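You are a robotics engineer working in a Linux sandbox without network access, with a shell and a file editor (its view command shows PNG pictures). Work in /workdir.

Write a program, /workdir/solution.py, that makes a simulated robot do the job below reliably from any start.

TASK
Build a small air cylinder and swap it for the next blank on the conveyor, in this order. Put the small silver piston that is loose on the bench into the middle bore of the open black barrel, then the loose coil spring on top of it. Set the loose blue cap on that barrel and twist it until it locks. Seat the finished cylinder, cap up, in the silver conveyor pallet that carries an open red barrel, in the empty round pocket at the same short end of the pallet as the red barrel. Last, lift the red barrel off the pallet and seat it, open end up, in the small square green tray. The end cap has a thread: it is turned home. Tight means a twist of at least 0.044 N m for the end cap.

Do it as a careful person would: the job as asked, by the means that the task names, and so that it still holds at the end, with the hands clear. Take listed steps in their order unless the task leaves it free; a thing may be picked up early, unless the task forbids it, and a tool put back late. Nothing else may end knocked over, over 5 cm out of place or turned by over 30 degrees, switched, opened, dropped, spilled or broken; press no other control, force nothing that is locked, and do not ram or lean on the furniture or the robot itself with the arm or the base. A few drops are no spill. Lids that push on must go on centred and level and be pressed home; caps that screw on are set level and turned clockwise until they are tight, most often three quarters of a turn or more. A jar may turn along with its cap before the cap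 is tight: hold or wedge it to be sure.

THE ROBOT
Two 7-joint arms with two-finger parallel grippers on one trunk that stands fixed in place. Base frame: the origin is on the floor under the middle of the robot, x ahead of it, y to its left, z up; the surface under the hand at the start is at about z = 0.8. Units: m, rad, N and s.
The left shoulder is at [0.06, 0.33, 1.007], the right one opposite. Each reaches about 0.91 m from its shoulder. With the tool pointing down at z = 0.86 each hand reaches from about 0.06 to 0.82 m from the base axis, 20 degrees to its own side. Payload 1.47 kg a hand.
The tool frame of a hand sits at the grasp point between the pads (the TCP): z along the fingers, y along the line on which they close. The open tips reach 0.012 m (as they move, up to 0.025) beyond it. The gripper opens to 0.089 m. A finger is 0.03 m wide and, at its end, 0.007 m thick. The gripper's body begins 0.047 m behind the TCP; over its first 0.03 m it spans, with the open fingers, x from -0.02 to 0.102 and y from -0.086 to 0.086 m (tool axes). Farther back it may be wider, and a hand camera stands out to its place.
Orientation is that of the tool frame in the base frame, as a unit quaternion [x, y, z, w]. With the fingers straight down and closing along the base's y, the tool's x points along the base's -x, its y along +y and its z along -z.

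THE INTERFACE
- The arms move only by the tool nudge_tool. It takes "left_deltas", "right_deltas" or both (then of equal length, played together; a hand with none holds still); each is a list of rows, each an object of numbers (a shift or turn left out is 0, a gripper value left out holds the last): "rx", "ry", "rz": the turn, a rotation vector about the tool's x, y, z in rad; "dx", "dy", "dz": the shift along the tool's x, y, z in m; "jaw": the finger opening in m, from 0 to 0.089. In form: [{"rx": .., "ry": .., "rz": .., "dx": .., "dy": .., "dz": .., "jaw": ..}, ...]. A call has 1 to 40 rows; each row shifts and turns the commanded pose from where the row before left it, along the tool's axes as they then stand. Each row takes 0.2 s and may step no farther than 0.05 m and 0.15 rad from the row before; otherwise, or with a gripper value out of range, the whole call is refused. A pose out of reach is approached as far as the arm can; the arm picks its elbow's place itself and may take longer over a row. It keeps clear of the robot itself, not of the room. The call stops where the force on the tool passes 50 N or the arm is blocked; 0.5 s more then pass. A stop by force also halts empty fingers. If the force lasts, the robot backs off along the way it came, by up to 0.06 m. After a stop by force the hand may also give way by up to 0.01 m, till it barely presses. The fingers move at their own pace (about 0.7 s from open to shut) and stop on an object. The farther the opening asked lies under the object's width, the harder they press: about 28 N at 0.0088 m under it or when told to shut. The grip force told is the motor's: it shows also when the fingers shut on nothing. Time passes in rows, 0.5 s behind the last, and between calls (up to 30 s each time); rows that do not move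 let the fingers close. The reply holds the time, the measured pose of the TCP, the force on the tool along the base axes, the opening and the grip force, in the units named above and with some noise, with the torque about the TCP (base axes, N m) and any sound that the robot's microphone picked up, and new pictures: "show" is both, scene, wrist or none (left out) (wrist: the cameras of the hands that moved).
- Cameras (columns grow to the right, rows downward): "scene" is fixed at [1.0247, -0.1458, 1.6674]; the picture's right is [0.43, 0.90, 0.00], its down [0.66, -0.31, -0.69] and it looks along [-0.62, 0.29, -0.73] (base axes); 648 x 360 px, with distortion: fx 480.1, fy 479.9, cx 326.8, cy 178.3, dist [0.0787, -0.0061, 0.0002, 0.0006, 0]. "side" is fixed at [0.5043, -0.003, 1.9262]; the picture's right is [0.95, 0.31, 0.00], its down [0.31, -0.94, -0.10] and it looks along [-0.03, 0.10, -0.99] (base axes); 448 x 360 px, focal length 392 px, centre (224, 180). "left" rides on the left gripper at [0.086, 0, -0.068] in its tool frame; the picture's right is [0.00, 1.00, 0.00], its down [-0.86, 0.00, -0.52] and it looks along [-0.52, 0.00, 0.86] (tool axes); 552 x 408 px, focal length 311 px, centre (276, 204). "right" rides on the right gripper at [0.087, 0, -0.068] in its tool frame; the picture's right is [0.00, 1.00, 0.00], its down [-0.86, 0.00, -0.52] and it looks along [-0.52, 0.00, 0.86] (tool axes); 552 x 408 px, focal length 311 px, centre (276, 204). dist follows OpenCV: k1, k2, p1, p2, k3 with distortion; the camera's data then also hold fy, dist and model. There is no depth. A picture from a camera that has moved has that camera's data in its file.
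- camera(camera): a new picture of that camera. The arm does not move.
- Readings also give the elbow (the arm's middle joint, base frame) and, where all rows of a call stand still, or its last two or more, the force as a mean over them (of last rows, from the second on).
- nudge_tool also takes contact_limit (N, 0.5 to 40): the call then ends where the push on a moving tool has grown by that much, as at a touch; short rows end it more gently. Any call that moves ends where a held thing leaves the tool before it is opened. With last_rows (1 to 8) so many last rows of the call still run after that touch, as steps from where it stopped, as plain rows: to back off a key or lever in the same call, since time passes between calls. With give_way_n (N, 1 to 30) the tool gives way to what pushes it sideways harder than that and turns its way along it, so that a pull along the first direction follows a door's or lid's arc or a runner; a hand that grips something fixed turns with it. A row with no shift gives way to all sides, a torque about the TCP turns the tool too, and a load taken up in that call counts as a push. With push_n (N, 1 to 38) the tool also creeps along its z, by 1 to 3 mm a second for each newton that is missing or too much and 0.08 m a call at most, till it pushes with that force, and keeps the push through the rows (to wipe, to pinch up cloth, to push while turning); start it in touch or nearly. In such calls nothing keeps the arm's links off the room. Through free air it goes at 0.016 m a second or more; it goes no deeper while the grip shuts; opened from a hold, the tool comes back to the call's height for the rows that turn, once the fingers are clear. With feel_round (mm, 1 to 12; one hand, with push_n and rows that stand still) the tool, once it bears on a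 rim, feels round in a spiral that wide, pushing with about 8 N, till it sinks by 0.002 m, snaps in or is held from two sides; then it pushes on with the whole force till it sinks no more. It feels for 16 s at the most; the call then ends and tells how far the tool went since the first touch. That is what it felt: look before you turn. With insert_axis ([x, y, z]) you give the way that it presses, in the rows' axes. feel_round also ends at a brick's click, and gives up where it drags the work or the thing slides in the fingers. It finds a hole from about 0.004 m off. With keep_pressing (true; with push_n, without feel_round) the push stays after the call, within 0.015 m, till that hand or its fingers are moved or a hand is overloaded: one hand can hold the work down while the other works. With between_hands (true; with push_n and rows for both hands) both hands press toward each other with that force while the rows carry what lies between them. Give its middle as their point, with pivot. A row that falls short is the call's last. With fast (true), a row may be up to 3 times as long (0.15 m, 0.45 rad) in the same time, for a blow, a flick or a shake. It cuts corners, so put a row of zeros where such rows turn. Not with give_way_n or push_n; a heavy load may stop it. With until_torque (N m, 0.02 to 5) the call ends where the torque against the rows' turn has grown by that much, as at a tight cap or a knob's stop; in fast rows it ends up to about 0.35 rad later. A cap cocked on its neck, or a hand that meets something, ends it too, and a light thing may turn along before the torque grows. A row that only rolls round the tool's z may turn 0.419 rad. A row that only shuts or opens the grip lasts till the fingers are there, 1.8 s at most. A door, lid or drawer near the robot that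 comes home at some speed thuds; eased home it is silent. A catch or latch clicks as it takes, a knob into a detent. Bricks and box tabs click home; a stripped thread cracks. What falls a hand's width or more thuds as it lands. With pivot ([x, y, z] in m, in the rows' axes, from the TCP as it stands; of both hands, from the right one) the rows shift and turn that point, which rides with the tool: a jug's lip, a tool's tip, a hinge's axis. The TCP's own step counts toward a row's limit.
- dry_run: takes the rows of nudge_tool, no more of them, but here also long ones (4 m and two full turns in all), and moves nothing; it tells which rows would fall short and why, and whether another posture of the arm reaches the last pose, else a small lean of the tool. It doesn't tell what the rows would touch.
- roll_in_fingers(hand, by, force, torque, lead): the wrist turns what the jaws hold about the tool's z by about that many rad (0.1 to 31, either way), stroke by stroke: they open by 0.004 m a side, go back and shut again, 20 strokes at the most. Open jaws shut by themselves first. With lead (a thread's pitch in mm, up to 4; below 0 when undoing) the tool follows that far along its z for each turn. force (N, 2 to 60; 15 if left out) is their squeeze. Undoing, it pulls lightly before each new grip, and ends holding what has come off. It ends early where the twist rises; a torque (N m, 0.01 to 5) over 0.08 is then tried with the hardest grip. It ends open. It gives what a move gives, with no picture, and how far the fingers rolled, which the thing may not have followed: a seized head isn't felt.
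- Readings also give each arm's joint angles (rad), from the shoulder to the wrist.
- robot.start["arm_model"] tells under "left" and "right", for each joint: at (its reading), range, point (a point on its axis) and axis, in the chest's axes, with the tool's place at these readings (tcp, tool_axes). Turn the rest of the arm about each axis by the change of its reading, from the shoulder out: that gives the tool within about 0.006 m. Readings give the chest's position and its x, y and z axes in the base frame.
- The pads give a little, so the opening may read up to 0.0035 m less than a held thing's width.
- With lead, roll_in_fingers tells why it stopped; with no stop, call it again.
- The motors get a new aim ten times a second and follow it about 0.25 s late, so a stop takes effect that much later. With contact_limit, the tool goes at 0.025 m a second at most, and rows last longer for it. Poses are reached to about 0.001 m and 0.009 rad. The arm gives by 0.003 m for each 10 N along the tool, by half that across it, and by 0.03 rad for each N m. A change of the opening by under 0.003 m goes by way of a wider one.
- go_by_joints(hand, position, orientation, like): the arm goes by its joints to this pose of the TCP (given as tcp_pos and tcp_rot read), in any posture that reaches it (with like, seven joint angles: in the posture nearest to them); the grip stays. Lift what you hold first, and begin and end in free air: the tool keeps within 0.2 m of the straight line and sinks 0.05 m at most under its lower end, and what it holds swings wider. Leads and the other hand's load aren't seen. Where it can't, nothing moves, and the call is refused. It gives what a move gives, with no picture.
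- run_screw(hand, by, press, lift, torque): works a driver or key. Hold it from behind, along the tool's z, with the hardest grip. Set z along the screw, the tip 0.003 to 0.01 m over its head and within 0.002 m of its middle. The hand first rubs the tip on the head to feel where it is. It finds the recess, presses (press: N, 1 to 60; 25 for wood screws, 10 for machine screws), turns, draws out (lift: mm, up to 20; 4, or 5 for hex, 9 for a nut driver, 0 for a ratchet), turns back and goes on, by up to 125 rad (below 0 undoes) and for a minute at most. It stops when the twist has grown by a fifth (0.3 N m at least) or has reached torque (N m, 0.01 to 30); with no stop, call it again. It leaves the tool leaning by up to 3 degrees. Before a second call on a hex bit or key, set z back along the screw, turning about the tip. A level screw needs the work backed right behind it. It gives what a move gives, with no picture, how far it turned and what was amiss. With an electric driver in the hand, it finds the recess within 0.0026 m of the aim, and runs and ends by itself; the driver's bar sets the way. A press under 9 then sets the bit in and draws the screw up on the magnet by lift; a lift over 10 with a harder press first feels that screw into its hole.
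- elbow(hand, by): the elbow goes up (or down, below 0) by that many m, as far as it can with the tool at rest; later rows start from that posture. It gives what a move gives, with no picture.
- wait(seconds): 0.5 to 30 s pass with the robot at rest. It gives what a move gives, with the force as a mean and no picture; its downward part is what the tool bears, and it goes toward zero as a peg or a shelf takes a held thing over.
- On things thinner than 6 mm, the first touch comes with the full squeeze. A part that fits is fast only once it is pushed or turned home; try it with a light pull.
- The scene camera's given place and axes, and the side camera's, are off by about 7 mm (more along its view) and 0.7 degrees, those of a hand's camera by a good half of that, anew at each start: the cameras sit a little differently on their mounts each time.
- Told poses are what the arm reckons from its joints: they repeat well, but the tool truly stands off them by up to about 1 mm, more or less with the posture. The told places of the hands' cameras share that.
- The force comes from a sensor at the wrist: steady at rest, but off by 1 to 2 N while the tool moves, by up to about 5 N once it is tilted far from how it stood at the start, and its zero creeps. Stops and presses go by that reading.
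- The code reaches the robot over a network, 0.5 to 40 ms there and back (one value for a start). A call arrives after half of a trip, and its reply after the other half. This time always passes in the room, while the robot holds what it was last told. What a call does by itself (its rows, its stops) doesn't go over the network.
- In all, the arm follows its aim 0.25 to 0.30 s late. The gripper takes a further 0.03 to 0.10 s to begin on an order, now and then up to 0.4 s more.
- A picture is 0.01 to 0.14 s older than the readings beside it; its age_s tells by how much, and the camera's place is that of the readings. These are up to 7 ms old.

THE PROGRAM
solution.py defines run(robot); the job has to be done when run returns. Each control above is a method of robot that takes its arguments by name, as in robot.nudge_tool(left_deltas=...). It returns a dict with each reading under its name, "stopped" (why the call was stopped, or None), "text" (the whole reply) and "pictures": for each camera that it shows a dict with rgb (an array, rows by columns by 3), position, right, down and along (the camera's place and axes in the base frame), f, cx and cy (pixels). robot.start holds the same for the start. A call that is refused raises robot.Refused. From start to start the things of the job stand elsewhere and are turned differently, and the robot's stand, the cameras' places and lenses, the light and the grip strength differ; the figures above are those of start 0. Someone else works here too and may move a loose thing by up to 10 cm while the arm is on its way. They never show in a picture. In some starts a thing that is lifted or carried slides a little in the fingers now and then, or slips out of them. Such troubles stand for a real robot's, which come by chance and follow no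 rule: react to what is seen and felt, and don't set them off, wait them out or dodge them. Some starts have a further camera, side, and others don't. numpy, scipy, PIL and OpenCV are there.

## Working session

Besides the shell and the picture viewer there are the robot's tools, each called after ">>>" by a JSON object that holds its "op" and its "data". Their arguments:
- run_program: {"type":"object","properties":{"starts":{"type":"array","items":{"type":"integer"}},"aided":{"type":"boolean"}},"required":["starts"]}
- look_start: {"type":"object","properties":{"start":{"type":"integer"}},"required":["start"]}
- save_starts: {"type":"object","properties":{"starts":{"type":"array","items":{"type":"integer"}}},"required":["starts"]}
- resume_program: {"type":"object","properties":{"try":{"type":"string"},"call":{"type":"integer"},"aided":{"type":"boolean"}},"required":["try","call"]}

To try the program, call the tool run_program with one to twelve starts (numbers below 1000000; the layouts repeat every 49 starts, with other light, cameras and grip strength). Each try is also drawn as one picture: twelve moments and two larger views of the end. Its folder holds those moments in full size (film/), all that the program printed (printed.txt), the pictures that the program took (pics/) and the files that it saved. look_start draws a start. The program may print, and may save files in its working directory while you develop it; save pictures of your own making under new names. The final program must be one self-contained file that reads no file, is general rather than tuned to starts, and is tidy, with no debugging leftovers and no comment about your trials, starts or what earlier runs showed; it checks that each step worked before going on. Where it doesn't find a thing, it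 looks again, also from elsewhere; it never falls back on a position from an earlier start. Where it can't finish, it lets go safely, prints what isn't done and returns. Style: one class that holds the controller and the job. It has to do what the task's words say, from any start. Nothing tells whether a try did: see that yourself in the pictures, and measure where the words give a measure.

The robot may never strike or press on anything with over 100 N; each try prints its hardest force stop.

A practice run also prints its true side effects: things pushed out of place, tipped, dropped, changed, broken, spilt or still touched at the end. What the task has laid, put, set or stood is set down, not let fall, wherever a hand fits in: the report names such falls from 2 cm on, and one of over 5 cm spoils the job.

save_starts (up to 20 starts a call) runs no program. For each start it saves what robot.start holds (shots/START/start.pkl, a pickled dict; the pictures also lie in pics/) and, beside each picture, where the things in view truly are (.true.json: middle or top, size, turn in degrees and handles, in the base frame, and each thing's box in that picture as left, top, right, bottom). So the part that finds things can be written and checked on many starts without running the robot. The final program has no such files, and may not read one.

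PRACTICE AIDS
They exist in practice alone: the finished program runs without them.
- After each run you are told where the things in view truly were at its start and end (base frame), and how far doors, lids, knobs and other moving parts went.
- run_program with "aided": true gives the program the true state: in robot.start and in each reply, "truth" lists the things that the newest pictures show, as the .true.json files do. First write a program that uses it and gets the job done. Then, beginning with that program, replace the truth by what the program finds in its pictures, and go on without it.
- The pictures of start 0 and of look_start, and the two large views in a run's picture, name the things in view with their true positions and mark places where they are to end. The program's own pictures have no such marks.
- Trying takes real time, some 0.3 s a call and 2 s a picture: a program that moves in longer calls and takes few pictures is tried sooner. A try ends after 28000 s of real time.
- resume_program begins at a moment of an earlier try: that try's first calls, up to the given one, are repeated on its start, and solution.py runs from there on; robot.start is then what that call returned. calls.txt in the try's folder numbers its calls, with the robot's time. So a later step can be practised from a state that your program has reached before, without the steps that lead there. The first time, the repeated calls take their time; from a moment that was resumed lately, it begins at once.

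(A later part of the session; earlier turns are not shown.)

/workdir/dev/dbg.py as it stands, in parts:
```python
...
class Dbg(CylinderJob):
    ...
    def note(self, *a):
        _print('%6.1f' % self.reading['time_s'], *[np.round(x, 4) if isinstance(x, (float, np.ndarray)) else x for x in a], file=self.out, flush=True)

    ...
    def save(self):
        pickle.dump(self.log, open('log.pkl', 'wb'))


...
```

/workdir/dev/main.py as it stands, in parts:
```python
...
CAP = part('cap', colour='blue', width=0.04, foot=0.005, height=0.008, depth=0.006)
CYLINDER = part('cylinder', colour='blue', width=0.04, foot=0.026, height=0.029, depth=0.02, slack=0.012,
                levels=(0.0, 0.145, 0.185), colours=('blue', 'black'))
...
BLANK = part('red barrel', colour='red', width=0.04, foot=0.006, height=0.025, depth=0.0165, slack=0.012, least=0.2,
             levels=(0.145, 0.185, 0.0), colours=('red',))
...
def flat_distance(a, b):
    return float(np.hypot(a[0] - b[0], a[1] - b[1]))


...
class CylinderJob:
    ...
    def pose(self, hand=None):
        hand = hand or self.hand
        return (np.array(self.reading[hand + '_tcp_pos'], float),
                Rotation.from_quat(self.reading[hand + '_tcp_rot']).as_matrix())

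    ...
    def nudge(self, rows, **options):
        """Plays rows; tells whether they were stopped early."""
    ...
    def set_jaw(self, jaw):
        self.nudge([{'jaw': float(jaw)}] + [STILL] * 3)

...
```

>>> {"op": "run_program", "data": {"starts": [79,89,90,91,92,93,94,95,96,97,98,99], "aided": true}}

```text
start 79: the program ran to its end; ended at 586 s after 389 calls; force stops 0; side effects: none; picture: runs/044_start79/film.png
truly, at the start (base frame, m): small piston middle [0.35, -0.373, 0.811], turned -131.0 degrees; barrel black top [0.423, -0.066, 0.802], turned -102.0 degrees; coil spring middle [0.433, -0.188, 0.808], turned -32.0 degrees; narrow-bore barrel middle [0.423, -0.066, 0.812], turned -65.0 degrees; pallet 07 front left pocket top [0.711, 0.274, 0.965], turned -90.0 degrees; wide-bore barrel middle [0.711, 0.208, 0.977], turned -80.0 degrees; green sample tray top [0.51, -0.053, 0.804], turned -87.0 degrees; end cap middle [0.386, -0.2, 0.804], turned -90.0 degrees
truly, at the end (base frame, m): small piston middle [0.711, 0.274, 0.978], turned -45.0 degrees; barrel black top [0.71, 0.274, 0.967], turned -64.0 degrees; coil spring middle [0.711, 0.274, 0.98], turned 18.0 degrees; narrow-bore barrel middle [0.71, 0.274, 0.977], turned -27.0 degrees; pallet 07 front left pocket top [0.711, 0.274, 0.965], turned -90.0 degrees; wide-bore barrel middle [0.509, -0.053, 0.816], turned -110.0 degrees; green sample tray top [0.51, -0.053, 0.804], turned -87.0 degrees; cap feed button middle [0.555, -0.541, 0.854], slid to -0.0 (shut 0.0, open 0.003); spring feed button middle [0.555, -0.589, 0.854], slid to -0.0 (shut 0.0, open 0.003); belt stop button middle [0.555, -0.493, 0.854], slid to -0.0 (shut 0.0, open 0.003);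 belt start button middle [0.555, -0.445, 0.854], slid to -0.0 (shut 0.0, open 0.003)
truly, parts that move: breaker box door turns from 0 (shut) to 100 (open) degrees: 0 at the start, 0 to 0 on the way, 0 at the end; belt start button slides from 0 (shut) to 3 (open) mm: -0 at the start, -0 to -0 on the way, -0 at the end; right data plug front screw turns from 0 (shut) to 720 (open) degrees: 0 at the start, 0 to 0 on the way, 0 at the end; main switch turns from 0 (shut) to 90 (open) degrees: 90 at the start, 90 to 90 on the way, 90 at the end; belt stop button slides from 0 (shut) to 3 (open) mm: -0 at the start, -0 to -0 on the way, -0 at the end; right data plug back screw turns from 0 (shut) to 720 (open) degrees: 0 at the start, 0 to 0 on the way, 0 at the end; cap feed button slides from 0 (shut) to 3 (open) mm: -0 at the start, -0 to -0 on the way, -0 at the end; spring feed button slides from 0 (shut) to 3 (open) mm: -0 at the start, -0 to -0 on the way, -0 at the end
Trouble: that is the spring, not the piston.
Trouble: the fingers missed the piston.
Trouble: the piston is not where it was seen.
The job is done.

start 89: the program ran to its end; ended at 417 s after 274 calls; force stops 0; side effects: none; picture: runs/044_start89/film.png
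truly, at the start (base frame, m): small piston middle [0.403, -0.068, 0.811], turned -155.0 degrees; barrel black top [0.497, -0.026, 0.802], turned -59.0 degrees; coil spring middle [0.347, -0.241, 0.808], turned 112.0 degrees; narrow-bore barrel middle [0.497, -0.026, 0.812], turned -22.0 degrees; pallet 07 front left pocket top [0.711, 0.274, 0.965], turned -90.0 degrees; wide-bore barrel middle [0.711, 0.208, 0.977], turned -80.0 degrees; green sample tray top [0.528, 0.056, 0.804], turned 55.0 degrees; end cap middle [0.43, -0.162, 0.804], turned -90.0 degrees; green sample tray middle [0.528, 0.056, 0.805], turned 55.0 degrees
truly, at the end (base frame, m): small piston middle [0.712, 0.274, 0.978], turned -134.0 degrees; barrel black top [0.712, 0.274, 0.967], turned -32.0 degrees; narrow-bore barrel middle [0.712, 0.274, 0.977], turned 5.0 degrees; pallet 07 front left pocket top [0.711, 0.274, 0.965], turned -90.0 degrees; wide-bore barrel middle [0.528, 0.057, 0.817], turned -100.0 degrees; green sample tray top [0.528, 0.056, 0.804], turned 55.0 degrees; belt stop button middle [0.555, -0.493, 0.854], slid to -0.0 (shut 0.0, open 0.003); belt start button middle [0.555, -0.445, 0.854], slid to -0.0 (shut 0.0, open 0.003)
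truly, parts that move: left data plug front screw turns from 0 (shut) to 720 (open) degrees: 0 at the start, 0 to 0 on the way, 0 at the end; left data plug back screw turns from 0 (shut) to 720 (open) degrees: 0 at the start, 0 to 0 on the way, 0 at the end; right data plug front screw turns from 0 (shut) to 720 (open) degrees: 0 at the start, 0 to 0 on the way, 0 at the end; belt start button slides from 0 (shut) to 3 (open) mm: -0 at the start, -0 to -0 on the way, -0 at the end; main switch turns from 0 (shut) to 90 (open) degrees: 90 at the start, 90 to 90 on the way, 90 at the end; belt stop button slides from 0 (shut) to 3 (open) mm: -0 at the start, -0 to -0 on the way, -0 at the end; cap feed button slides from 0 (shut) to 3 (open) mm: -0 at the start, -0 to -0 on the way, -0 at the end; left clamp knob turns from 0 (shut) to 180 (open) degrees: 0 at the start, 0 to 0 on the way, 0 at the end
The job is done.

start 90: the program ran to its end; ended at 487 s after 308 calls; force stops 0; side effects: none; picture: runs/044_start90/film.png
truly, at the start (base frame, m): small piston middle [0.441, -0.241, 0.811], turned -117.0 degrees; barrel black top [0.332, -0.01, 0.802], turned -90.0 degrees; coil spring middle [0.507, -0.289, 0.808], turned 130.0 degrees; narrow-bore barrel middle [0.332, -0.01, 0.812], turned -53.0 degrees; pallet 07 front left pocket top [0.711, 0.324, 0.965], turned -90.0 degrees; wide-bore barrel middle [0.711, 0.258, 0.977], turned -80.0 degrees; green sample tray top [0.515, -0.191, 0.804], turned -35.0 degrees; end cap middle [0.356, -0.15, 0.804], turned -90.0 degrees; relay module middle [0.526, -0.075, 0.821], turned -78.0 degrees
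truly, at the end (base frame, m): small piston middle [0.711, 0.324, 0.978], turned -34.0 degrees; barrel black top [0.711, 0.325, 0.967], turned -46.0 degrees; narrow-bore barrel middle [0.711, 0.325, 0.977], turned -9.0 degrees; pallet 07 front left pocket top [0.711, 0.324, 0.965], turned -90.0 degrees; wide-bore barrel middle [0.515, -0.192, 0.816], turned -120.0 degrees; green sample tray top [0.515, -0.191, 0.804], turned -35.0 degrees; spring feed button middle [0.555, -0.539, 0.854], slid to -0.0 (shut 0.0, open 0.003); cap feed button middle [0.555, -0.491, 0.854], slid to -0.0 (shut 0.0, open 0.003); belt stop button middle [0.555, -0.443, 0.854], slid to -0.0 (shut 0.0, open 0.003); belt start button middle [0.555, -0.395, 0.854], slid to -0.0 (shut 0.0, open 0.003)
truly, parts that move: spring feed button slides from 0 (shut) to 3 (open) mm: -0 at the start, -0 to -0 on the way, -0 at the end; cap feed button slides from 0 (shut) to 3 (open) mm: -0 at the start, -0 to -0 on the way, -0 at the end; belt stop button slides from 0 (shut) to 3 (open) mm: -0 at the start, -0 to -0 on the way, -0 at the end; emergency stop button slides from 0 (shut) to 7 (open) mm: 0 at the start, 0 to 0 on the way, 0 at the end; belt start button slides from 0 (shut) to 3 (open) mm: -0 at the start, -0 to -0 on the way, -0 at the end; breaker box door turns from 0 (shut) to 100 (open) degrees: 0 at the start, 0 to 0 on the way, 0 at the end; main switch turns from 0 (shut) to 90 (open) degrees: 90 at the start, 90 to 90 on the way, 90 at the end; right data plug front screw turns from 0 (shut) to 720 (open) degrees: 0 at the start, 0 to 0 on the way, 0 at the end
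The job is done.

start 91: the program ran to its end; ended at 452 s after 302 calls; force stops 0; side effects: none; picture: runs/044_start91/film.png
truly, at the start (base frame, m): small piston middle [0.287, -0.196, 0.811], turned -87.0 degrees; barrel black top [0.32, 0.008, 0.802], turned 80.0 degrees; coil spring middle [0.441, 0.038, 0.808], turned -81.0 degrees; narrow-bore barrel middle [0.32, 0.008, 0.812], turned 117.0 degrees; pallet 07 front left pocket top [0.711, 0.324, 0.965], turned -90.0 degrees; wide-bore barrel middle [0.711, 0.258, 0.977], turned -80.0 degrees; green sample tray top [0.517, 0.1, 0.804], turned 82.0 degrees; end cap middle [0.43, -0.089, 0.804], turned -90.0 degrees
truly, at the end (base frame, m): small piston middle [0.711, 0.324, 0.978], turned -19.0 degrees; barrel black top [0.711, 0.324, 0.967], turned 126.0 degrees; narrow-bore barrel middle [0.711, 0.324, 0.977], turned 163.0 degrees; pallet 07 front left pocket top [0.711, 0.324, 0.965], turned -90.0 degrees; wide-bore barrel middle [0.516, 0.1, 0.816], turned -100.0 degrees; green sample tray top [0.517, 0.1, 0.804], turned 82.0 degrees; belt start button middle [0.555, -0.395, 0.854], slid to -0.0 (shut 0.0, open 0.003)
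truly, parts that move: breaker box door turns from 0 (shut) to 100 (open) degrees: 0 at the start, 0 to 0 on the way, 0 at the end; circuit breaker turns from 0 (shut) to 50 (open) degrees: 50 at the start, 50 to 50 on the way, 50 at the end; left data plug front screw turns from 0 (shut) to 720 (open) degrees: 0 at the start, 0 to 0 on the way, 0 at the end; left data plug back screw turns from 0 (shut) to 720 (open) degrees: 0 at the start, 0 to 0 on the way, 0 at the end; belt start button slides from 0 (shut) to 3 (open) mm: -0 at the start, -0 to -0 on the way, -0 at the end; right data plug front screw turns from 0 (shut) to 720 (open) degrees: 0 at the start, 0 to 0 on the way, 0 at the end; main switch turns from 0 (shut) to 90 (open) degrees: 90 at the start, 90 to 90 on the way, 90 at the end; belt stop button slides from 0 (shut) to 3 (open) mm: -0 at the start, -0 to -0 on the way, -0 at the end
Trouble: that is the spring, not the piston.
The job is done.

start 92: the program ran to its end; ended at 424 s after 274 calls; force stops 0; side effects: none; picture: runs/044_start92/film.png
truly, at the start (base frame, m): small piston middle [0.453, -0.223, 0.811], turned -136.0 degrees; barrel black top [0.381, -0.099, 0.802], turned 179.0 degrees; coil spring middle [0.345, -0.299, 0.808], turned 59.0 degrees; narrow-bore barrel middle [0.381, -0.099, 0.812], turned -144.0 degrees; pallet 07 front left pocket top [0.711, 0.274, 0.965], turned -90.0 degrees; wide-bore barrel middle [0.711, 0.208, 0.977], turned -80.0 degrees; green sample tray top [0.533, 0.046, 0.804], turned 59.0 degrees; end cap middle [0.43, -0.161, 0.804], turned -90.0 degrees; relay module middle [0.6, -0.086, 0.821], turned -78.0 degrees
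truly, at the end (base frame, m): small piston middle [0.712, 0.275, 0.978], turned -72.0 degrees; barrel black top [0.711, 0.275, 0.967], turned -140.0 degrees; narrow-bore barrel middle [0.711, 0.275, 0.977], turned -103.0 degrees; pallet 07 front left pocket top [0.711, 0.274, 0.965], turned -90.0 degrees; wide-bore barrel middle [0.533, 0.046, 0.816], turned -100.0 degrees; green sample tray top [0.533, 0.046, 0.804], turned 59.0 degrees; belt start button middle [0.555, -0.445, 0.854], slid to -0.0 (shut 0.0, open 0.003)
truly, parts that move: left data plug front screw turns from 0 (shut) to 720 (open) degrees: 0 at the start, 0 to 0 on the way, 0 at the end; breaker box door turns from 0 (shut) to 100 (open) degrees: 0 at the start, 0 to 0 on the way, 0 at the end; belt start button slides from 0 (shut) to 3 (open) mm: -0 at the start, -0 to -0 on the way, -0 at the end; right data plug front screw turns from 0 (shut) to 720 (open) degrees: 0 at the start, 0 to 0 on the way, 0 at the end; main switch turns from 0 (shut) to 90 (open) degrees: 90 at the start, 90 to 90 on the way, 90 at the end; belt stop button slides from 0 (shut) to 3 (open) mm: -0 at the start, -0 to -0 on the way, -0 at the end; cap feed button slides from 0 (shut) to 3 (open) mm: -0 at the start, -0 to -0 on the way, -0 at the end; belt direction switch turns from 0 (shut) to 90 (open) degrees: 0 at the start, 0 to 0 on the way, 0 at the end
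The job is done.

start 93: the program ran to its end; ended at 408 s after 271 calls; force stops 0; side effects: none; picture: runs/044_start93/film.png
truly, at the start (base frame, m): small piston middle [0.464, -0.138, 0.811], turned -28.0 degrees; barrel black top [0.368, -0.04, 0.802], turned -5.0 degrees; coil spring middle [0.402, -0.196, 0.808], turned -138.0 degrees; narrow-bore barrel middle [0.368, -0.04, 0.812], turned 32.0 degrees; pallet 07 front left pocket top [0.761, 0.224, 0.965], turned -90.0 degrees; wide-bore barrel middle [0.761, 0.158, 0.977], turned -80.0 degrees; green sample tray top [0.57, -0.012, 0.804], turned -29.0 degrees
truly, at the end (base frame, m): small piston middle [0.761, 0.224, 0.978], turned 26.0 degrees; barrel black top [0.76, 0.225, 0.967], turned 32.0 degrees; coil spring middle [0.761, 0.224, 0.98], turned -81.0 degrees; narrow-bore barrel middle [0.76, 0.225, 0.977], turned 69.0 degrees; pallet 07 front left pocket top [0.761, 0.224, 0.965], turned -90.0 degrees; wide-bore barrel middle [0.569, -0.012, 0.816], turned -100.0 degrees; green sample tray top [0.57, -0.012, 0.804], turned -28.0 degrees
truly, parts that move: breaker box door turns from 0 (shut) to 100 (open) degrees: 0 at the start, 0 to 0 on the way, 0 at the end; circuit breaker turns from 0 (shut) to 50 (open) degrees: 50 at the start, 50 to 50 on the way, 50 at the end; left data plug front screw turns from 0 (shut) to 720 (open) degrees: 0 at the start, 0 to 0 on the way, 0 at the end; belt start button slides from 0 (shut) to 3 (open) mm: -0 at the start, -0 to -0 on the way, -0 at the end; left data plug back screw turns from 0 (shut) to 720 (open) degrees: 0 at the start, 0 to 0 on the way, 0 at the end; left clamp knob turns from 0 (shut) to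 180 (open) degrees: 0 at the start, 0 to 0 on the way, 0 at the end
The job is done.

start 94: the program ran to its end; ended at 442 s after 288 calls; force stops 0; side effects: none; picture: runs/044_start94/film.png
truly, at the start (base frame, m): small piston middle [0.504, 0.135, 0.811], turned -95.0 degrees; barrel black top [0.317, 0.248, 0.802], turned 85.0 degrees; coil spring middle [0.482, -0.008, 0.808], turned -86.0 degrees; narrow-bore barrel middle [0.317, 0.248, 0.812], turned 122.0 degrees; pallet 07 front left pocket top [0.344, 0.661, 0.965], turned -45.0 degrees; wide-bore barrel middle [0.391, 0.614, 0.977], turned -35.0 degrees; green sample tray top [0.559, 0.192, 0.804], turned 134.0 degrees; end cap middle [0.395, 0.042, 0.804], turned -45.0 degrees; relay module middle [0.462, 0.215, 0.821], turned -33.0 degrees; workpiece pallet middle [0.407, 0.677, 0.951], turned -45.0 degrees; left data plug front screw middle [0.516, 0.46, 0.864], turned to 0.0 degrees (shut 0.0, open 720.0); left data plug middle [0.532, 0.477, 0.856], turned -45.0 degrees; left data plug back screw middle [0.549, 0.494, 0.864], turned to 0.0 degrees (shut 0.0, open 720.0); green sample tray middle [0.559, 0.192, 0.805], turned 134.0 degrees
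truly, at the end (base frame, m): small piston middle [0.345, 0.663, 0.978], turned -20.0 degrees; barrel black top [0.344, 0.662, 0.967], turned 135.0 degrees; narrow-bore barrel middle [0.344, 0.662, 0.977], turned 172.0 degrees; pallet 07 front left pocket top [0.344, 0.661, 0.965], turned -45.0 degrees; wide-bore barrel middle [0.559, 0.192, 0.816], turned -91.0 degrees; green sample tray top [0.559, 0.192, 0.804], turned 134.0 degrees; end cap middle [0.344, 0.662, 0.99], turned 40.0 degrees; workpiece pallet middle [0.407, 0.677, 0.951], turned -45.0 degrees; workpiece pallet middle [0.533, 0.804, 0.951], turned -45.0 degrees; left data plug back screw middle [0.549, 0.494, 0.864], turned to 0.0 degrees (shut 0.0, open 720.0); left data plug middle [0.532, 0.477, 0.856], turned -45.0 degrees
truly, parts that move: left data plug front screw turns from 0 (shut) to 720 (open) degrees: 0 at the start, 0 to 0 on the way, 0 at the end; left data plug back screw turns from 0 (shut) to 720 (open) degrees: 0 at the start, 0 to 0 on the way, 0 at the end; breaker box door turns from 0 (shut) to 100 (open) degrees: 0 at the start, 0 to 0 on the way, 0 at the end; belt start button slides from 0 (shut) to 3 (open) mm: -0 at the start, -0 to -0 on the way, -0 at the end; belt stop button slides from 0 (shut) to 3 (open) mm: -0 at the start, -0 to -0 on the way, -0 at the end; main switch turns from 0 (shut) to 90 (open) degrees: 90 at the start, 90 to 90 on the way, 90 at the end; right data plug front screw turns from 0 (shut) to 720 (open) degrees: 0 at the start, 0 to 0 on the way, 0 at the end; cap feed button slides from 0 (shut) to 3 (open) mm: -0 at the start, -0 to -0 on the way, -0 at the end
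Trouble: the black barrel is not where it was seen.
The job is done.

start 95: the program ran to its end; ended at 442 s after 294 calls; force stops 0; side effects: none; picture: runs/044_start95/film.png
truly, at the start (base frame, m): small piston middle [0.314, -0.251, 0.811], turned 70.0 degrees; barrel black top [0.325, -0.027, 0.802], turned -135.0 degrees; coil spring middle [0.431, -0.035, 0.808], turned -143.0 degrees; narrow-bore barrel middle [0.325, -0.027, 0.812], turned -98.0 degrees; pallet 07 front left pocket top [0.711, 0.274, 0.965], turned -90.0 degrees; wide-bore barrel middle [0.711, 0.208, 0.977], turned -80.0 degrees; green sample tray top [0.513, -0.003, 0.804], turned 48.0 degrees; end cap middle [0.43, -0.142, 0.804], turned -90.0 degrees
truly, at the end (base frame, m): small piston middle [0.711, 0.274, 0.978], turned 157.0 degrees; barrel black top [0.711, 0.274, 0.967], turned -92.0 degrees; narrow-bore barrel middle [0.711, 0.274, 0.977], turned -55.0 degrees; pallet 07 front left pocket top [0.711, 0.274, 0.965], turned -90.0 degrees; wide-bore barrel middle [0.513, -0.003, 0.816], turned -105.0 degrees; green sample tray top [0.513, -0.003, 0.804], turned 48.0 degrees
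truly, parts that move: cap feed button slides from 0 (shut) to 3 (open) mm: -0 at the start, -0 to -0 on the way, -0 at the end; spring feed button slides from 0 (shut) to 3 (open) mm: -0 at the start, -0 to -0 on the way, -0 at the end; belt stop button slides from 0 (shut) to 3 (open) mm: -0 at the start, -0 to -0 on the way, -0 at the end; belt start button slides from 0 (shut) to 3 (open) mm: -0 at the start, -0 to -0 on the way, -0 at the end; breaker box door turns from 0 (shut) to 100 (open) degrees: 0 at the start, 0 to 0 on the way, 0 at the end; circuit breaker turns from 0 (shut) to 50 (open) degrees: 50 at the start, 50 to 50 on the way, 50 at the end; left data plug front screw turns from 0 (shut) to 720 (open) degrees: 0 at the start, 0 to 0 on the way, 0 at the end; right data plug front screw turns from 0 (shut) to 720 (open) degrees: 0 at the start, 0 to 0 on the way, 0 at the end
Trouble: that is the spring, not the piston.
The job is done.

start 96: the program ran to its end; ended at 467 s after 316 calls; force stops 0; side effects: none; picture: runs/044_start96/film.png
truly, at the start (base frame, m): small piston middle [0.414, -0.318, 0.811], turned -138.0 degrees; barrel black top [0.364, -0.116, 0.802], turned 136.0 degrees; coil spring middle [0.39, -0.206, 0.808], turned 116.0 degrees; narrow-bore barrel middle [0.364, -0.116, 0.812], turned 173.0 degrees; pallet 07 front left pocket top [0.711, 0.274, 0.965], turned -90.0 degrees; wide-bore barrel middle [0.711, 0.208, 0.977], turned -80.0 degrees; green sample tray top [0.552, 0.037, 0.804], turned -82.0 degrees
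truly, at the end (base frame, m): small piston middle [0.711, 0.275, 0.978], turned -70.0 degrees; barrel black top [0.71, 0.275, 0.967], turned -180.0 degrees; narrow-bore barrel middle [0.71, 0.275, 0.977], turned -143.0 degrees; pallet 07 front left pocket top [0.711, 0.274, 0.965], turned -90.0 degrees; wide-bore barrel middle [0.551, 0.038, 0.816], turned -100.0 degrees; green sample tray top [0.552, 0.037, 0.804], turned -82.0 degrees
truly, parts that move: breaker box door turns from 0 (shut) to 100 (open) degrees: 0 at the start, 0 to 0 on the way, 0 at the end; main switch turns from 0 (shut) to 90 (open) degrees: 90 at the start, 90 to 90 on the way, 90 at the end; right data plug front screw turns from 0 (shut) to 720 (open) degrees: 0 at the start, 0 to 0 on the way, 0 at the end; belt start button slides from 0 (shut) to 3 (open) mm: -0 at the start, -0 to -0 on the way, -0 at the end; belt stop button slides from 0 (shut) to 3 (open) mm: -0 at the start, -0 to -0 on the way, -0 at the end; cap feed button slides from 0 (shut) to 3 (open) mm: -0 at the start, -0 to -0 on the way, -0 at the end; belt direction switch turns from 0 (shut) to 90 (open) degrees: 0 at the start, 0 to 0 on the way, 0 at the end; spring feed button slides from 0 (shut) to 3 (open) mm: -0 at the start, -0 to -0 on the way, -0 at the end
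Trouble: that is the spring, not the piston.
The job is done.

start 97: the program ran to its end; ended at 466 s after 316 calls; force stops 0; side effects: none; picture: runs/044_start97/film.png
truly, at the start (base frame, m): small piston middle [0.272, -0.002, 0.811], turned -28.0 degrees; barrel black top [0.333, 0.023, 0.802], turned -1.0 degrees; coil spring middle [0.447, 0.066, 0.808], turned -173.0 degrees; narrow-bore barrel middle [0.333, 0.023, 0.812], turned 36.0 degrees; pallet 07 front left pocket top [0.711, 0.324, 0.965], turned -90.0 degrees; wide-bore barrel middle [0.711, 0.258, 0.977], turned -80.0 degrees; green sample tray top [0.545, 0.088, 0.804], turned 30.0 degrees; end cap middle [0.473, -0.15, 0.804], turned -90.0 degrees
truly, at the end (base frame, m): small piston middle [0.712, 0.324, 0.978], turned 7.0 degrees; barrel black top [0.711, 0.324, 0.967], turned 43.0 degrees; narrow-bore barrel middle [0.711, 0.324, 0.977], turned 80.0 degrees; pallet 07 front left pocket top [0.711, 0.324, 0.965], turned -90.0 degrees; wide-bore barrel middle [0.545, 0.088, 0.816], turned -100.0 degrees; green sample tray top [0.545, 0.088, 0.804], turned 30.0 degrees; belt start button middle [0.555, -0.395, 0.854], slid to -0.0 (shut 0.0, open 0.003)
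truly, parts that move: breaker box door turns from 0 (shut) to 100 (open) degrees: 0 at the start, 0 to 0 on the way, 0 at the end; left data plug front screw turns from 0 (shut) to 720 (open) degrees: 0 at the start, 0 to 0 on the way, 0 at the end; belt start button slides from 0 (shut) to 3 (open) mm: -0 at the start, -0 to -0 on the way, -0 at the end; right data plug front screw turns from 0 (shut) to 720 (open) degrees: 0 at the start, 0 to 0 on the way, 0 at the end; circuit breaker turns from 0 (shut) to 50 (open) degrees: 50 at the start, 50 to 50 on the way, 50 at the end; main switch turns from 0 (shut) to 90 (open) degrees: 90 at the start, 90 to 90 on the way, 90 at the end; left data plug back screw turns from 0 (shut) to 720 (open) degrees: 0 at the start, 0 to 0 on the way, 0 at the end; left clamp knob turns from 0 (shut) to 180 (open) degrees: 0 at the start, 0 to 0 on the way, 0 at the end
Trouble: that is the spring, not the piston.
The job is done.

start 98: the program ran to its end; ended at 482 s after 309 calls; force stops 0; side effects: none; picture: runs/044_start98/film.png
truly, at the start (base frame, m): small piston middle [0.444, -0.192, 0.811], turned 26.0 degrees; barrel black top [0.367, -0.074, 0.802], turned -153.0 degrees; coil spring middle [0.277, -0.046, 0.808], turned -3.0 degrees; narrow-bore barrel middle [0.367, -0.074, 0.812], turned -116.0 degrees; pallet 07 front left pocket top [0.711, 0.274, 0.965], turned -90.0 degrees; wide-bore barrel middle [0.711, 0.208, 0.977], turned -80.0 degrees; green sample tray top [0.518, -0.033, 0.804], turned 141.0 degrees; relay module middle [0.489, -0.125, 0.821], turned -78.0 degrees; end cap middle [0.319, -0.2, 0.804], turned -90.0 degrees; green sample tray middle [0.518,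 -0.033, 0.805], turned 141.0 degrees
truly, at the end (base frame, m): small piston middle [0.711, 0.274, 0.978], turned 99.0 degrees; barrel black top [0.71, 0.274, 0.967], turned -118.0 degrees; narrow-bore barrel middle [0.71, 0.274, 0.977], turned -81.0 degrees; pallet 07 front left pocket top [0.711, 0.274, 0.965], turned -90.0 degrees; wide-bore barrel middle [0.517, -0.034, 0.816], turned -108.0 degrees; green sample tray top [0.518, -0.033, 0.804], turned 141.0 degrees; cap feed button middle [0.555, -0.541, 0.854], slid to -0.0 (shut 0.0, open 0.003); spring feed button middle [0.555, -0.589, 0.854], slid to -0.0 (shut 0.0, open 0.003); belt stop button middle [0.555, -0.493, 0.854], slid to -0.0 (shut 0.0, open 0.003); belt start button middle [0.555, -0.445, 0.854], slid to -0.0 (shut 0.0, open 0.003)
truly, parts that move: breaker box door turns from 0 (shut) to 100 (open) degrees: 0 at the start, 0 to 0 on the way, 0 at the end; left data plug front screw turns from 0 (shut) to 720 (open) degrees: 0 at the start, 0 to 0 on the way, 0 at the end; belt start button slides from 0 (shut) to 3 (open) mm: -0 at the start, -0 to -0 on the way, -0 at the end; right data plug front screw turns from 0 (shut) to 720 (open) degrees: 0 at the start, 0 to 0 on the way, 0 at the end; main switch turns from 0 (shut) to 90 (open) degrees: 90 at the start, 90 to 90 on the way, 90 at the end; belt stop button slides from 0 (shut) to 3 (open) mm: -0 at the start, -0 to -0 on the way, -0 at the end; circuit breaker turns from 0 (shut) to 50 (open) degrees: 50 at the start, 50 to 50 on the way, 50 at the end; right data plug back screw turns from 0 (shut) to 720 (open) degrees: 0 at the start, 0 to 0 on the way, 0 at the end
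Trouble: the black barrel is not where it was seen.
Trouble: that is the spring, not the piston.
The job is done.

start 99: the program ran to its end; ended at 453 s after 295 calls; force stops 0; side effects: none; picture: runs/044_start99/film.png
truly, at the start (base frame, m): small piston middle [0.299, -0.091, 0.811], turned 175.0 degrees; barrel black top [0.435, -0.058, 0.802], turned -64.0 degrees; coil spring middle [0.398, -0.296, 0.808], turned -66.0 degrees; narrow-bore barrel middle [0.435, -0.058, 0.812], turned -27.0 degrees; pallet 07 front left pocket top [0.711, 0.224, 0.965], turned -90.0 degrees; wide-bore barrel middle [0.711, 0.158, 0.977], turned -80.0 degrees; green sample tray top [0.573, 0.002, 0.804], turned -173.0 degrees; end cap middle [0.43, -0.203, 0.804], turned -90.0 degrees
truly, at the end (base frame, m): small piston middle [0.711, 0.224, 0.978], turned -174.0 degrees; barrel black top [0.711, 0.224, 0.967], turned -34.0 degrees; narrow-bore barrel middle [0.711, 0.224, 0.977], turned 3.0 degrees; pallet 07 front left pocket top [0.711, 0.224, 0.965], turned -90.0 degrees; wide-bore barrel middle [0.572, 0.001, 0.816], turned -98.0 degrees; green sample tray top [0.573, 0.002, 0.804], turned -173.0 degrees
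truly, parts that move: breaker box door turns from 0 (shut) to 100 (open) degrees: 0 at the start, 0 to 0 on the way, 0 at the end; left data plug front screw turns from 0 (shut) to 720 (open) degrees: 0 at the start, 0 to 0 on the way, 0 at the end; circuit breaker turns from 0 (shut) to 50 (open) degrees: 50 at the start, 50 to 50 on the way, 50 at the end; right data plug front screw turns from 0 (shut) to 720 (open) degrees: 0 at the start, 0 to 0 on the way, 0 at the end; belt stop button slides from 0 (shut) to 3 (open) mm: -0 at the start, -0 to -0 on the way, -0 at the end; main switch turns from 0 (shut) to 90 (open) degrees: 90 at the start, 90 to 90 on the way, 90 at the end; cap feed button slides from 0 (shut) to 3 (open) mm: -0 at the start, -0 to -0 on the way, -0 at the end; belt start button slides from 0 (shut) to 3 (open) mm: -0 at the start, -0 to -0 on the way, -0 at the end
The job is done.
```

```bash
cd /workdir; python dev/brief.py 044 10
```

```text
044_start79 75 pics mount:0.91,0.93 top:0.12,0.12,-0.1,-0.4,3.70,0.50,0.40,0.32,0.42,0.20,1.04,0.00,-1.0 way:0.27,0.58,0.56,0.71,0.24,0.07 piston:22.6,22.8,18.4 bore:1.28,0.98 spring:18.1 cap:24.8,24.5,24.8,21.9 twist:46.9,1.26 cylinder:165.4 red:3.9 LOW ['piston 0.27', 'piston 0.26']
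      117.4 PRINT Trouble: the fingers missed the piston.
      146.0 PRINT Trouble: the piston is not where it was seen.
044_start89 53 pics mount:0.87,0.98 top:0.02,-0.0,-0.4,-0.2,0.50,0.40,0.22,0.02,1.28,2.15,0.99,1.19 way:0.03,0.42,0.46 piston:17.8 bore:1.28,0.93 spring:18.5 cap:22.6 twist:47.8,2.20 cylinder:171.5,165.1 red:4.0 LOW []
044_start90 53 pics mount:0.95,0.95 top:0.22,0.32,-0.4,-0.2,3.90,0.60,0.50,0.32,0.22,0.99,2.14,1.51,-0.6 way:0.48,0.67,0.09 piston:22.8,18.0 bore:1.24,1.04 spring:17.6 cap:24.1,24.9,21.8 twist:48.1,1.60 cylinder:165.8 red:5.6 LOW []
      393.9    SLIDE [-2.1 -0.  -9.7] true-believed [ 1.5 -0.9  0.3] tilt 1
044_start91 58 pics mount:0.93,0.93 top:0.42,0.42,-0.1,-0.1,0.60,0.50,0.32,0.12,0.33,1.77,0.87,-1.1 way:0.07,0.30,0.05,0.09 piston:18.1 bore:1.25,0.88 spring:18.6 cap:22.7 twist:45.7,0.90 cylinder:165.3 red:3.7 LOW []
044_start92 52 pics mount:0.89,0.95 top:0.22,0.32,-0.1,-0.4,0.50,0.40,-0.3,-0.1,0.22,1.93,0.52,-1.0 way:0.56,0.47,0.14 piston:17.9 bore:1.31,0.72 spring:19.3 cap:24.5 twist:47.7,2.35 cylinder:165.2 red:4.2 LOW []
      218.7       NOW end cap [0.381, -0.097, 0.828] tilt 8 was [0.43, -0.161, 0.804]
044_start93 52 pics mount:0.93,0.97 top:0.12,0.22,-0.4,-0.2,0.60,0.50,0.12,0.22,0.02,1.64,0.92,-0.4 way:0.09,0.08,0.09 piston:16.5 bore:1.27,1.00 spring:19.2 cap:24.2 twist:47.5,1.15 cylinder:165.1 red:4.1 LOW []
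044_start94 49 pics mount:0.98 top:-inf,-inf,0.42,0.32,-0.3,-0.2,3.70,0.60,0.60,0.12,1.76,0.36,-0.0 way:0.81,0.36,0.06 piston:17.5 bore:1.26,0.99 spring:18.4 cap:24.8,24.3,21.6 twist:48.7,0.99 cylinder:165.2 red:4.3 LOW []
      49.6 PRINT Trouble: the black barrel is not where it was seen.
044_start95 58 pics mount:0.95,0.90 top:0.02,0.12,0.42,0.52,-0.1,-0.0,0.70,0.70,0.10,1.66,0.25,-1.8 way:0.06,0.09,0.08,0.09 piston:17.8 bore:1.28,0.84 spring:19.1 cap:22.6 twist:47.0,1.03 cylinder:165.2 red:4.2 LOW []
044_start96 58 pics mount:0.93,0.97 top:0.92,1.02,-0.3,-0.3,3.70,0.60,0.40,0.32,0.22,0.75,2.18,0.77,-1.3 way:0.06,0.87,0.05,0.04 piston:23.0,17.6 bore:1.28,0.97 spring:17.6 cap:24.5,24.6,21.4 twist:47.9,1.57 cylinder:165.1 red:4.0 LOW []
044_start97 57 pics mount:0.94,0.95 top:-0.1,0.02,-0.0,-0.2,3.80,0.70,0.50,0.32,0.22,1.03,1.52,1.04,0.17 way:0.08,0.07,0.09 piston:17.7 bore:1.27,0.98 spring:18.7 cap:24.7,25.1,24.7,25.0,21.9 twist:46.9,0.57 cylinder:164.7 red:4.0 LOW ['piston 0.32']
044_start98 58 pics mount:0.92,0.94 top:-inf,-inf,1.22,1.22,-0.2,-0.3,0.40,0.50,0.42,0.12,0.89,2.25,1.24,-0.8 way:0.62,0.04 piston:23.0,17.3 bore:1.29,0.90 spring:18.1 cap:25.0 twist:48.4,1.11 cylinder:166.0 red:4.3 LOW []
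      44.0 PRINT Trouble: the black barrel is not where it was seen.
      269.2       NOW end cap [0.315, -0.012, 0.828] tilt 5 was [0.319, -0.2, 0.804]
044_start99 53 pics mount:0.9,0.97 top:0.42,0.52,-0.4,-0.3,3.50,0.50,0.40,0.32,0.52,0.65,2.00,0.67,-0.6 way:0.08,0.52,0.07 piston:17.9 bore:1.27,0.94 spring:17.8 cap:24.7,21.4 twist:48.4,0.71 cylinder:165.2 red:4.0 LOW []
```

```bash
cd /workdir/dev; cat > e16.py <<'EOF'

ATTEMPTS = 8


class Exp(Dbg):
    dropped = []

    def sweep(self, place, axes=None, jaw=None, **options):
        start = self.goal[self.hand][0]
        thing = self.held and self.held.thing
        if thing in (CAP, CYLINDER, BLANK) and thing not in self.dropped and flat_distance(start, place) > 0.04:
            self.dropped.append(thing)
            rng = np.random.RandomState(int(abs(self.reading['left_tcp_pos'][0]) * 1e4) + len(self.dropped))
            share = rng.uniform(*{'cap': (0.2, 0.9), 'cylinder': (0.0, 0.45), 'red barrel': (0.65, 1.0)}[thing.name])
            super().sweep(start + share * (place - start))
            self.note('DROP', thing.name, self.pose()[0])
            self.nudge([{'jaw': 0.0445, 'dx': 0.004, 'ry': 0.05}, {'dx': 0.004, 'ry': 0.05}, {'ry': -0.05}, {'ry': -0.05}])
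            self.set_jaw(0.02)
        super().sweep(place, axes, jaw, **options)


def run(robot):
    global JOB
    JOB = Exp(robot)
    try:
        JOB.run()
    except Exception:
        import traceback; JOB.note(traceback.format_exc())
    finally:
        JOB.save()
EOF
cat main.py dbg.py e16.py > ../solution.py; python -m py_compile ../solution.py
```

```text
(no output)
```

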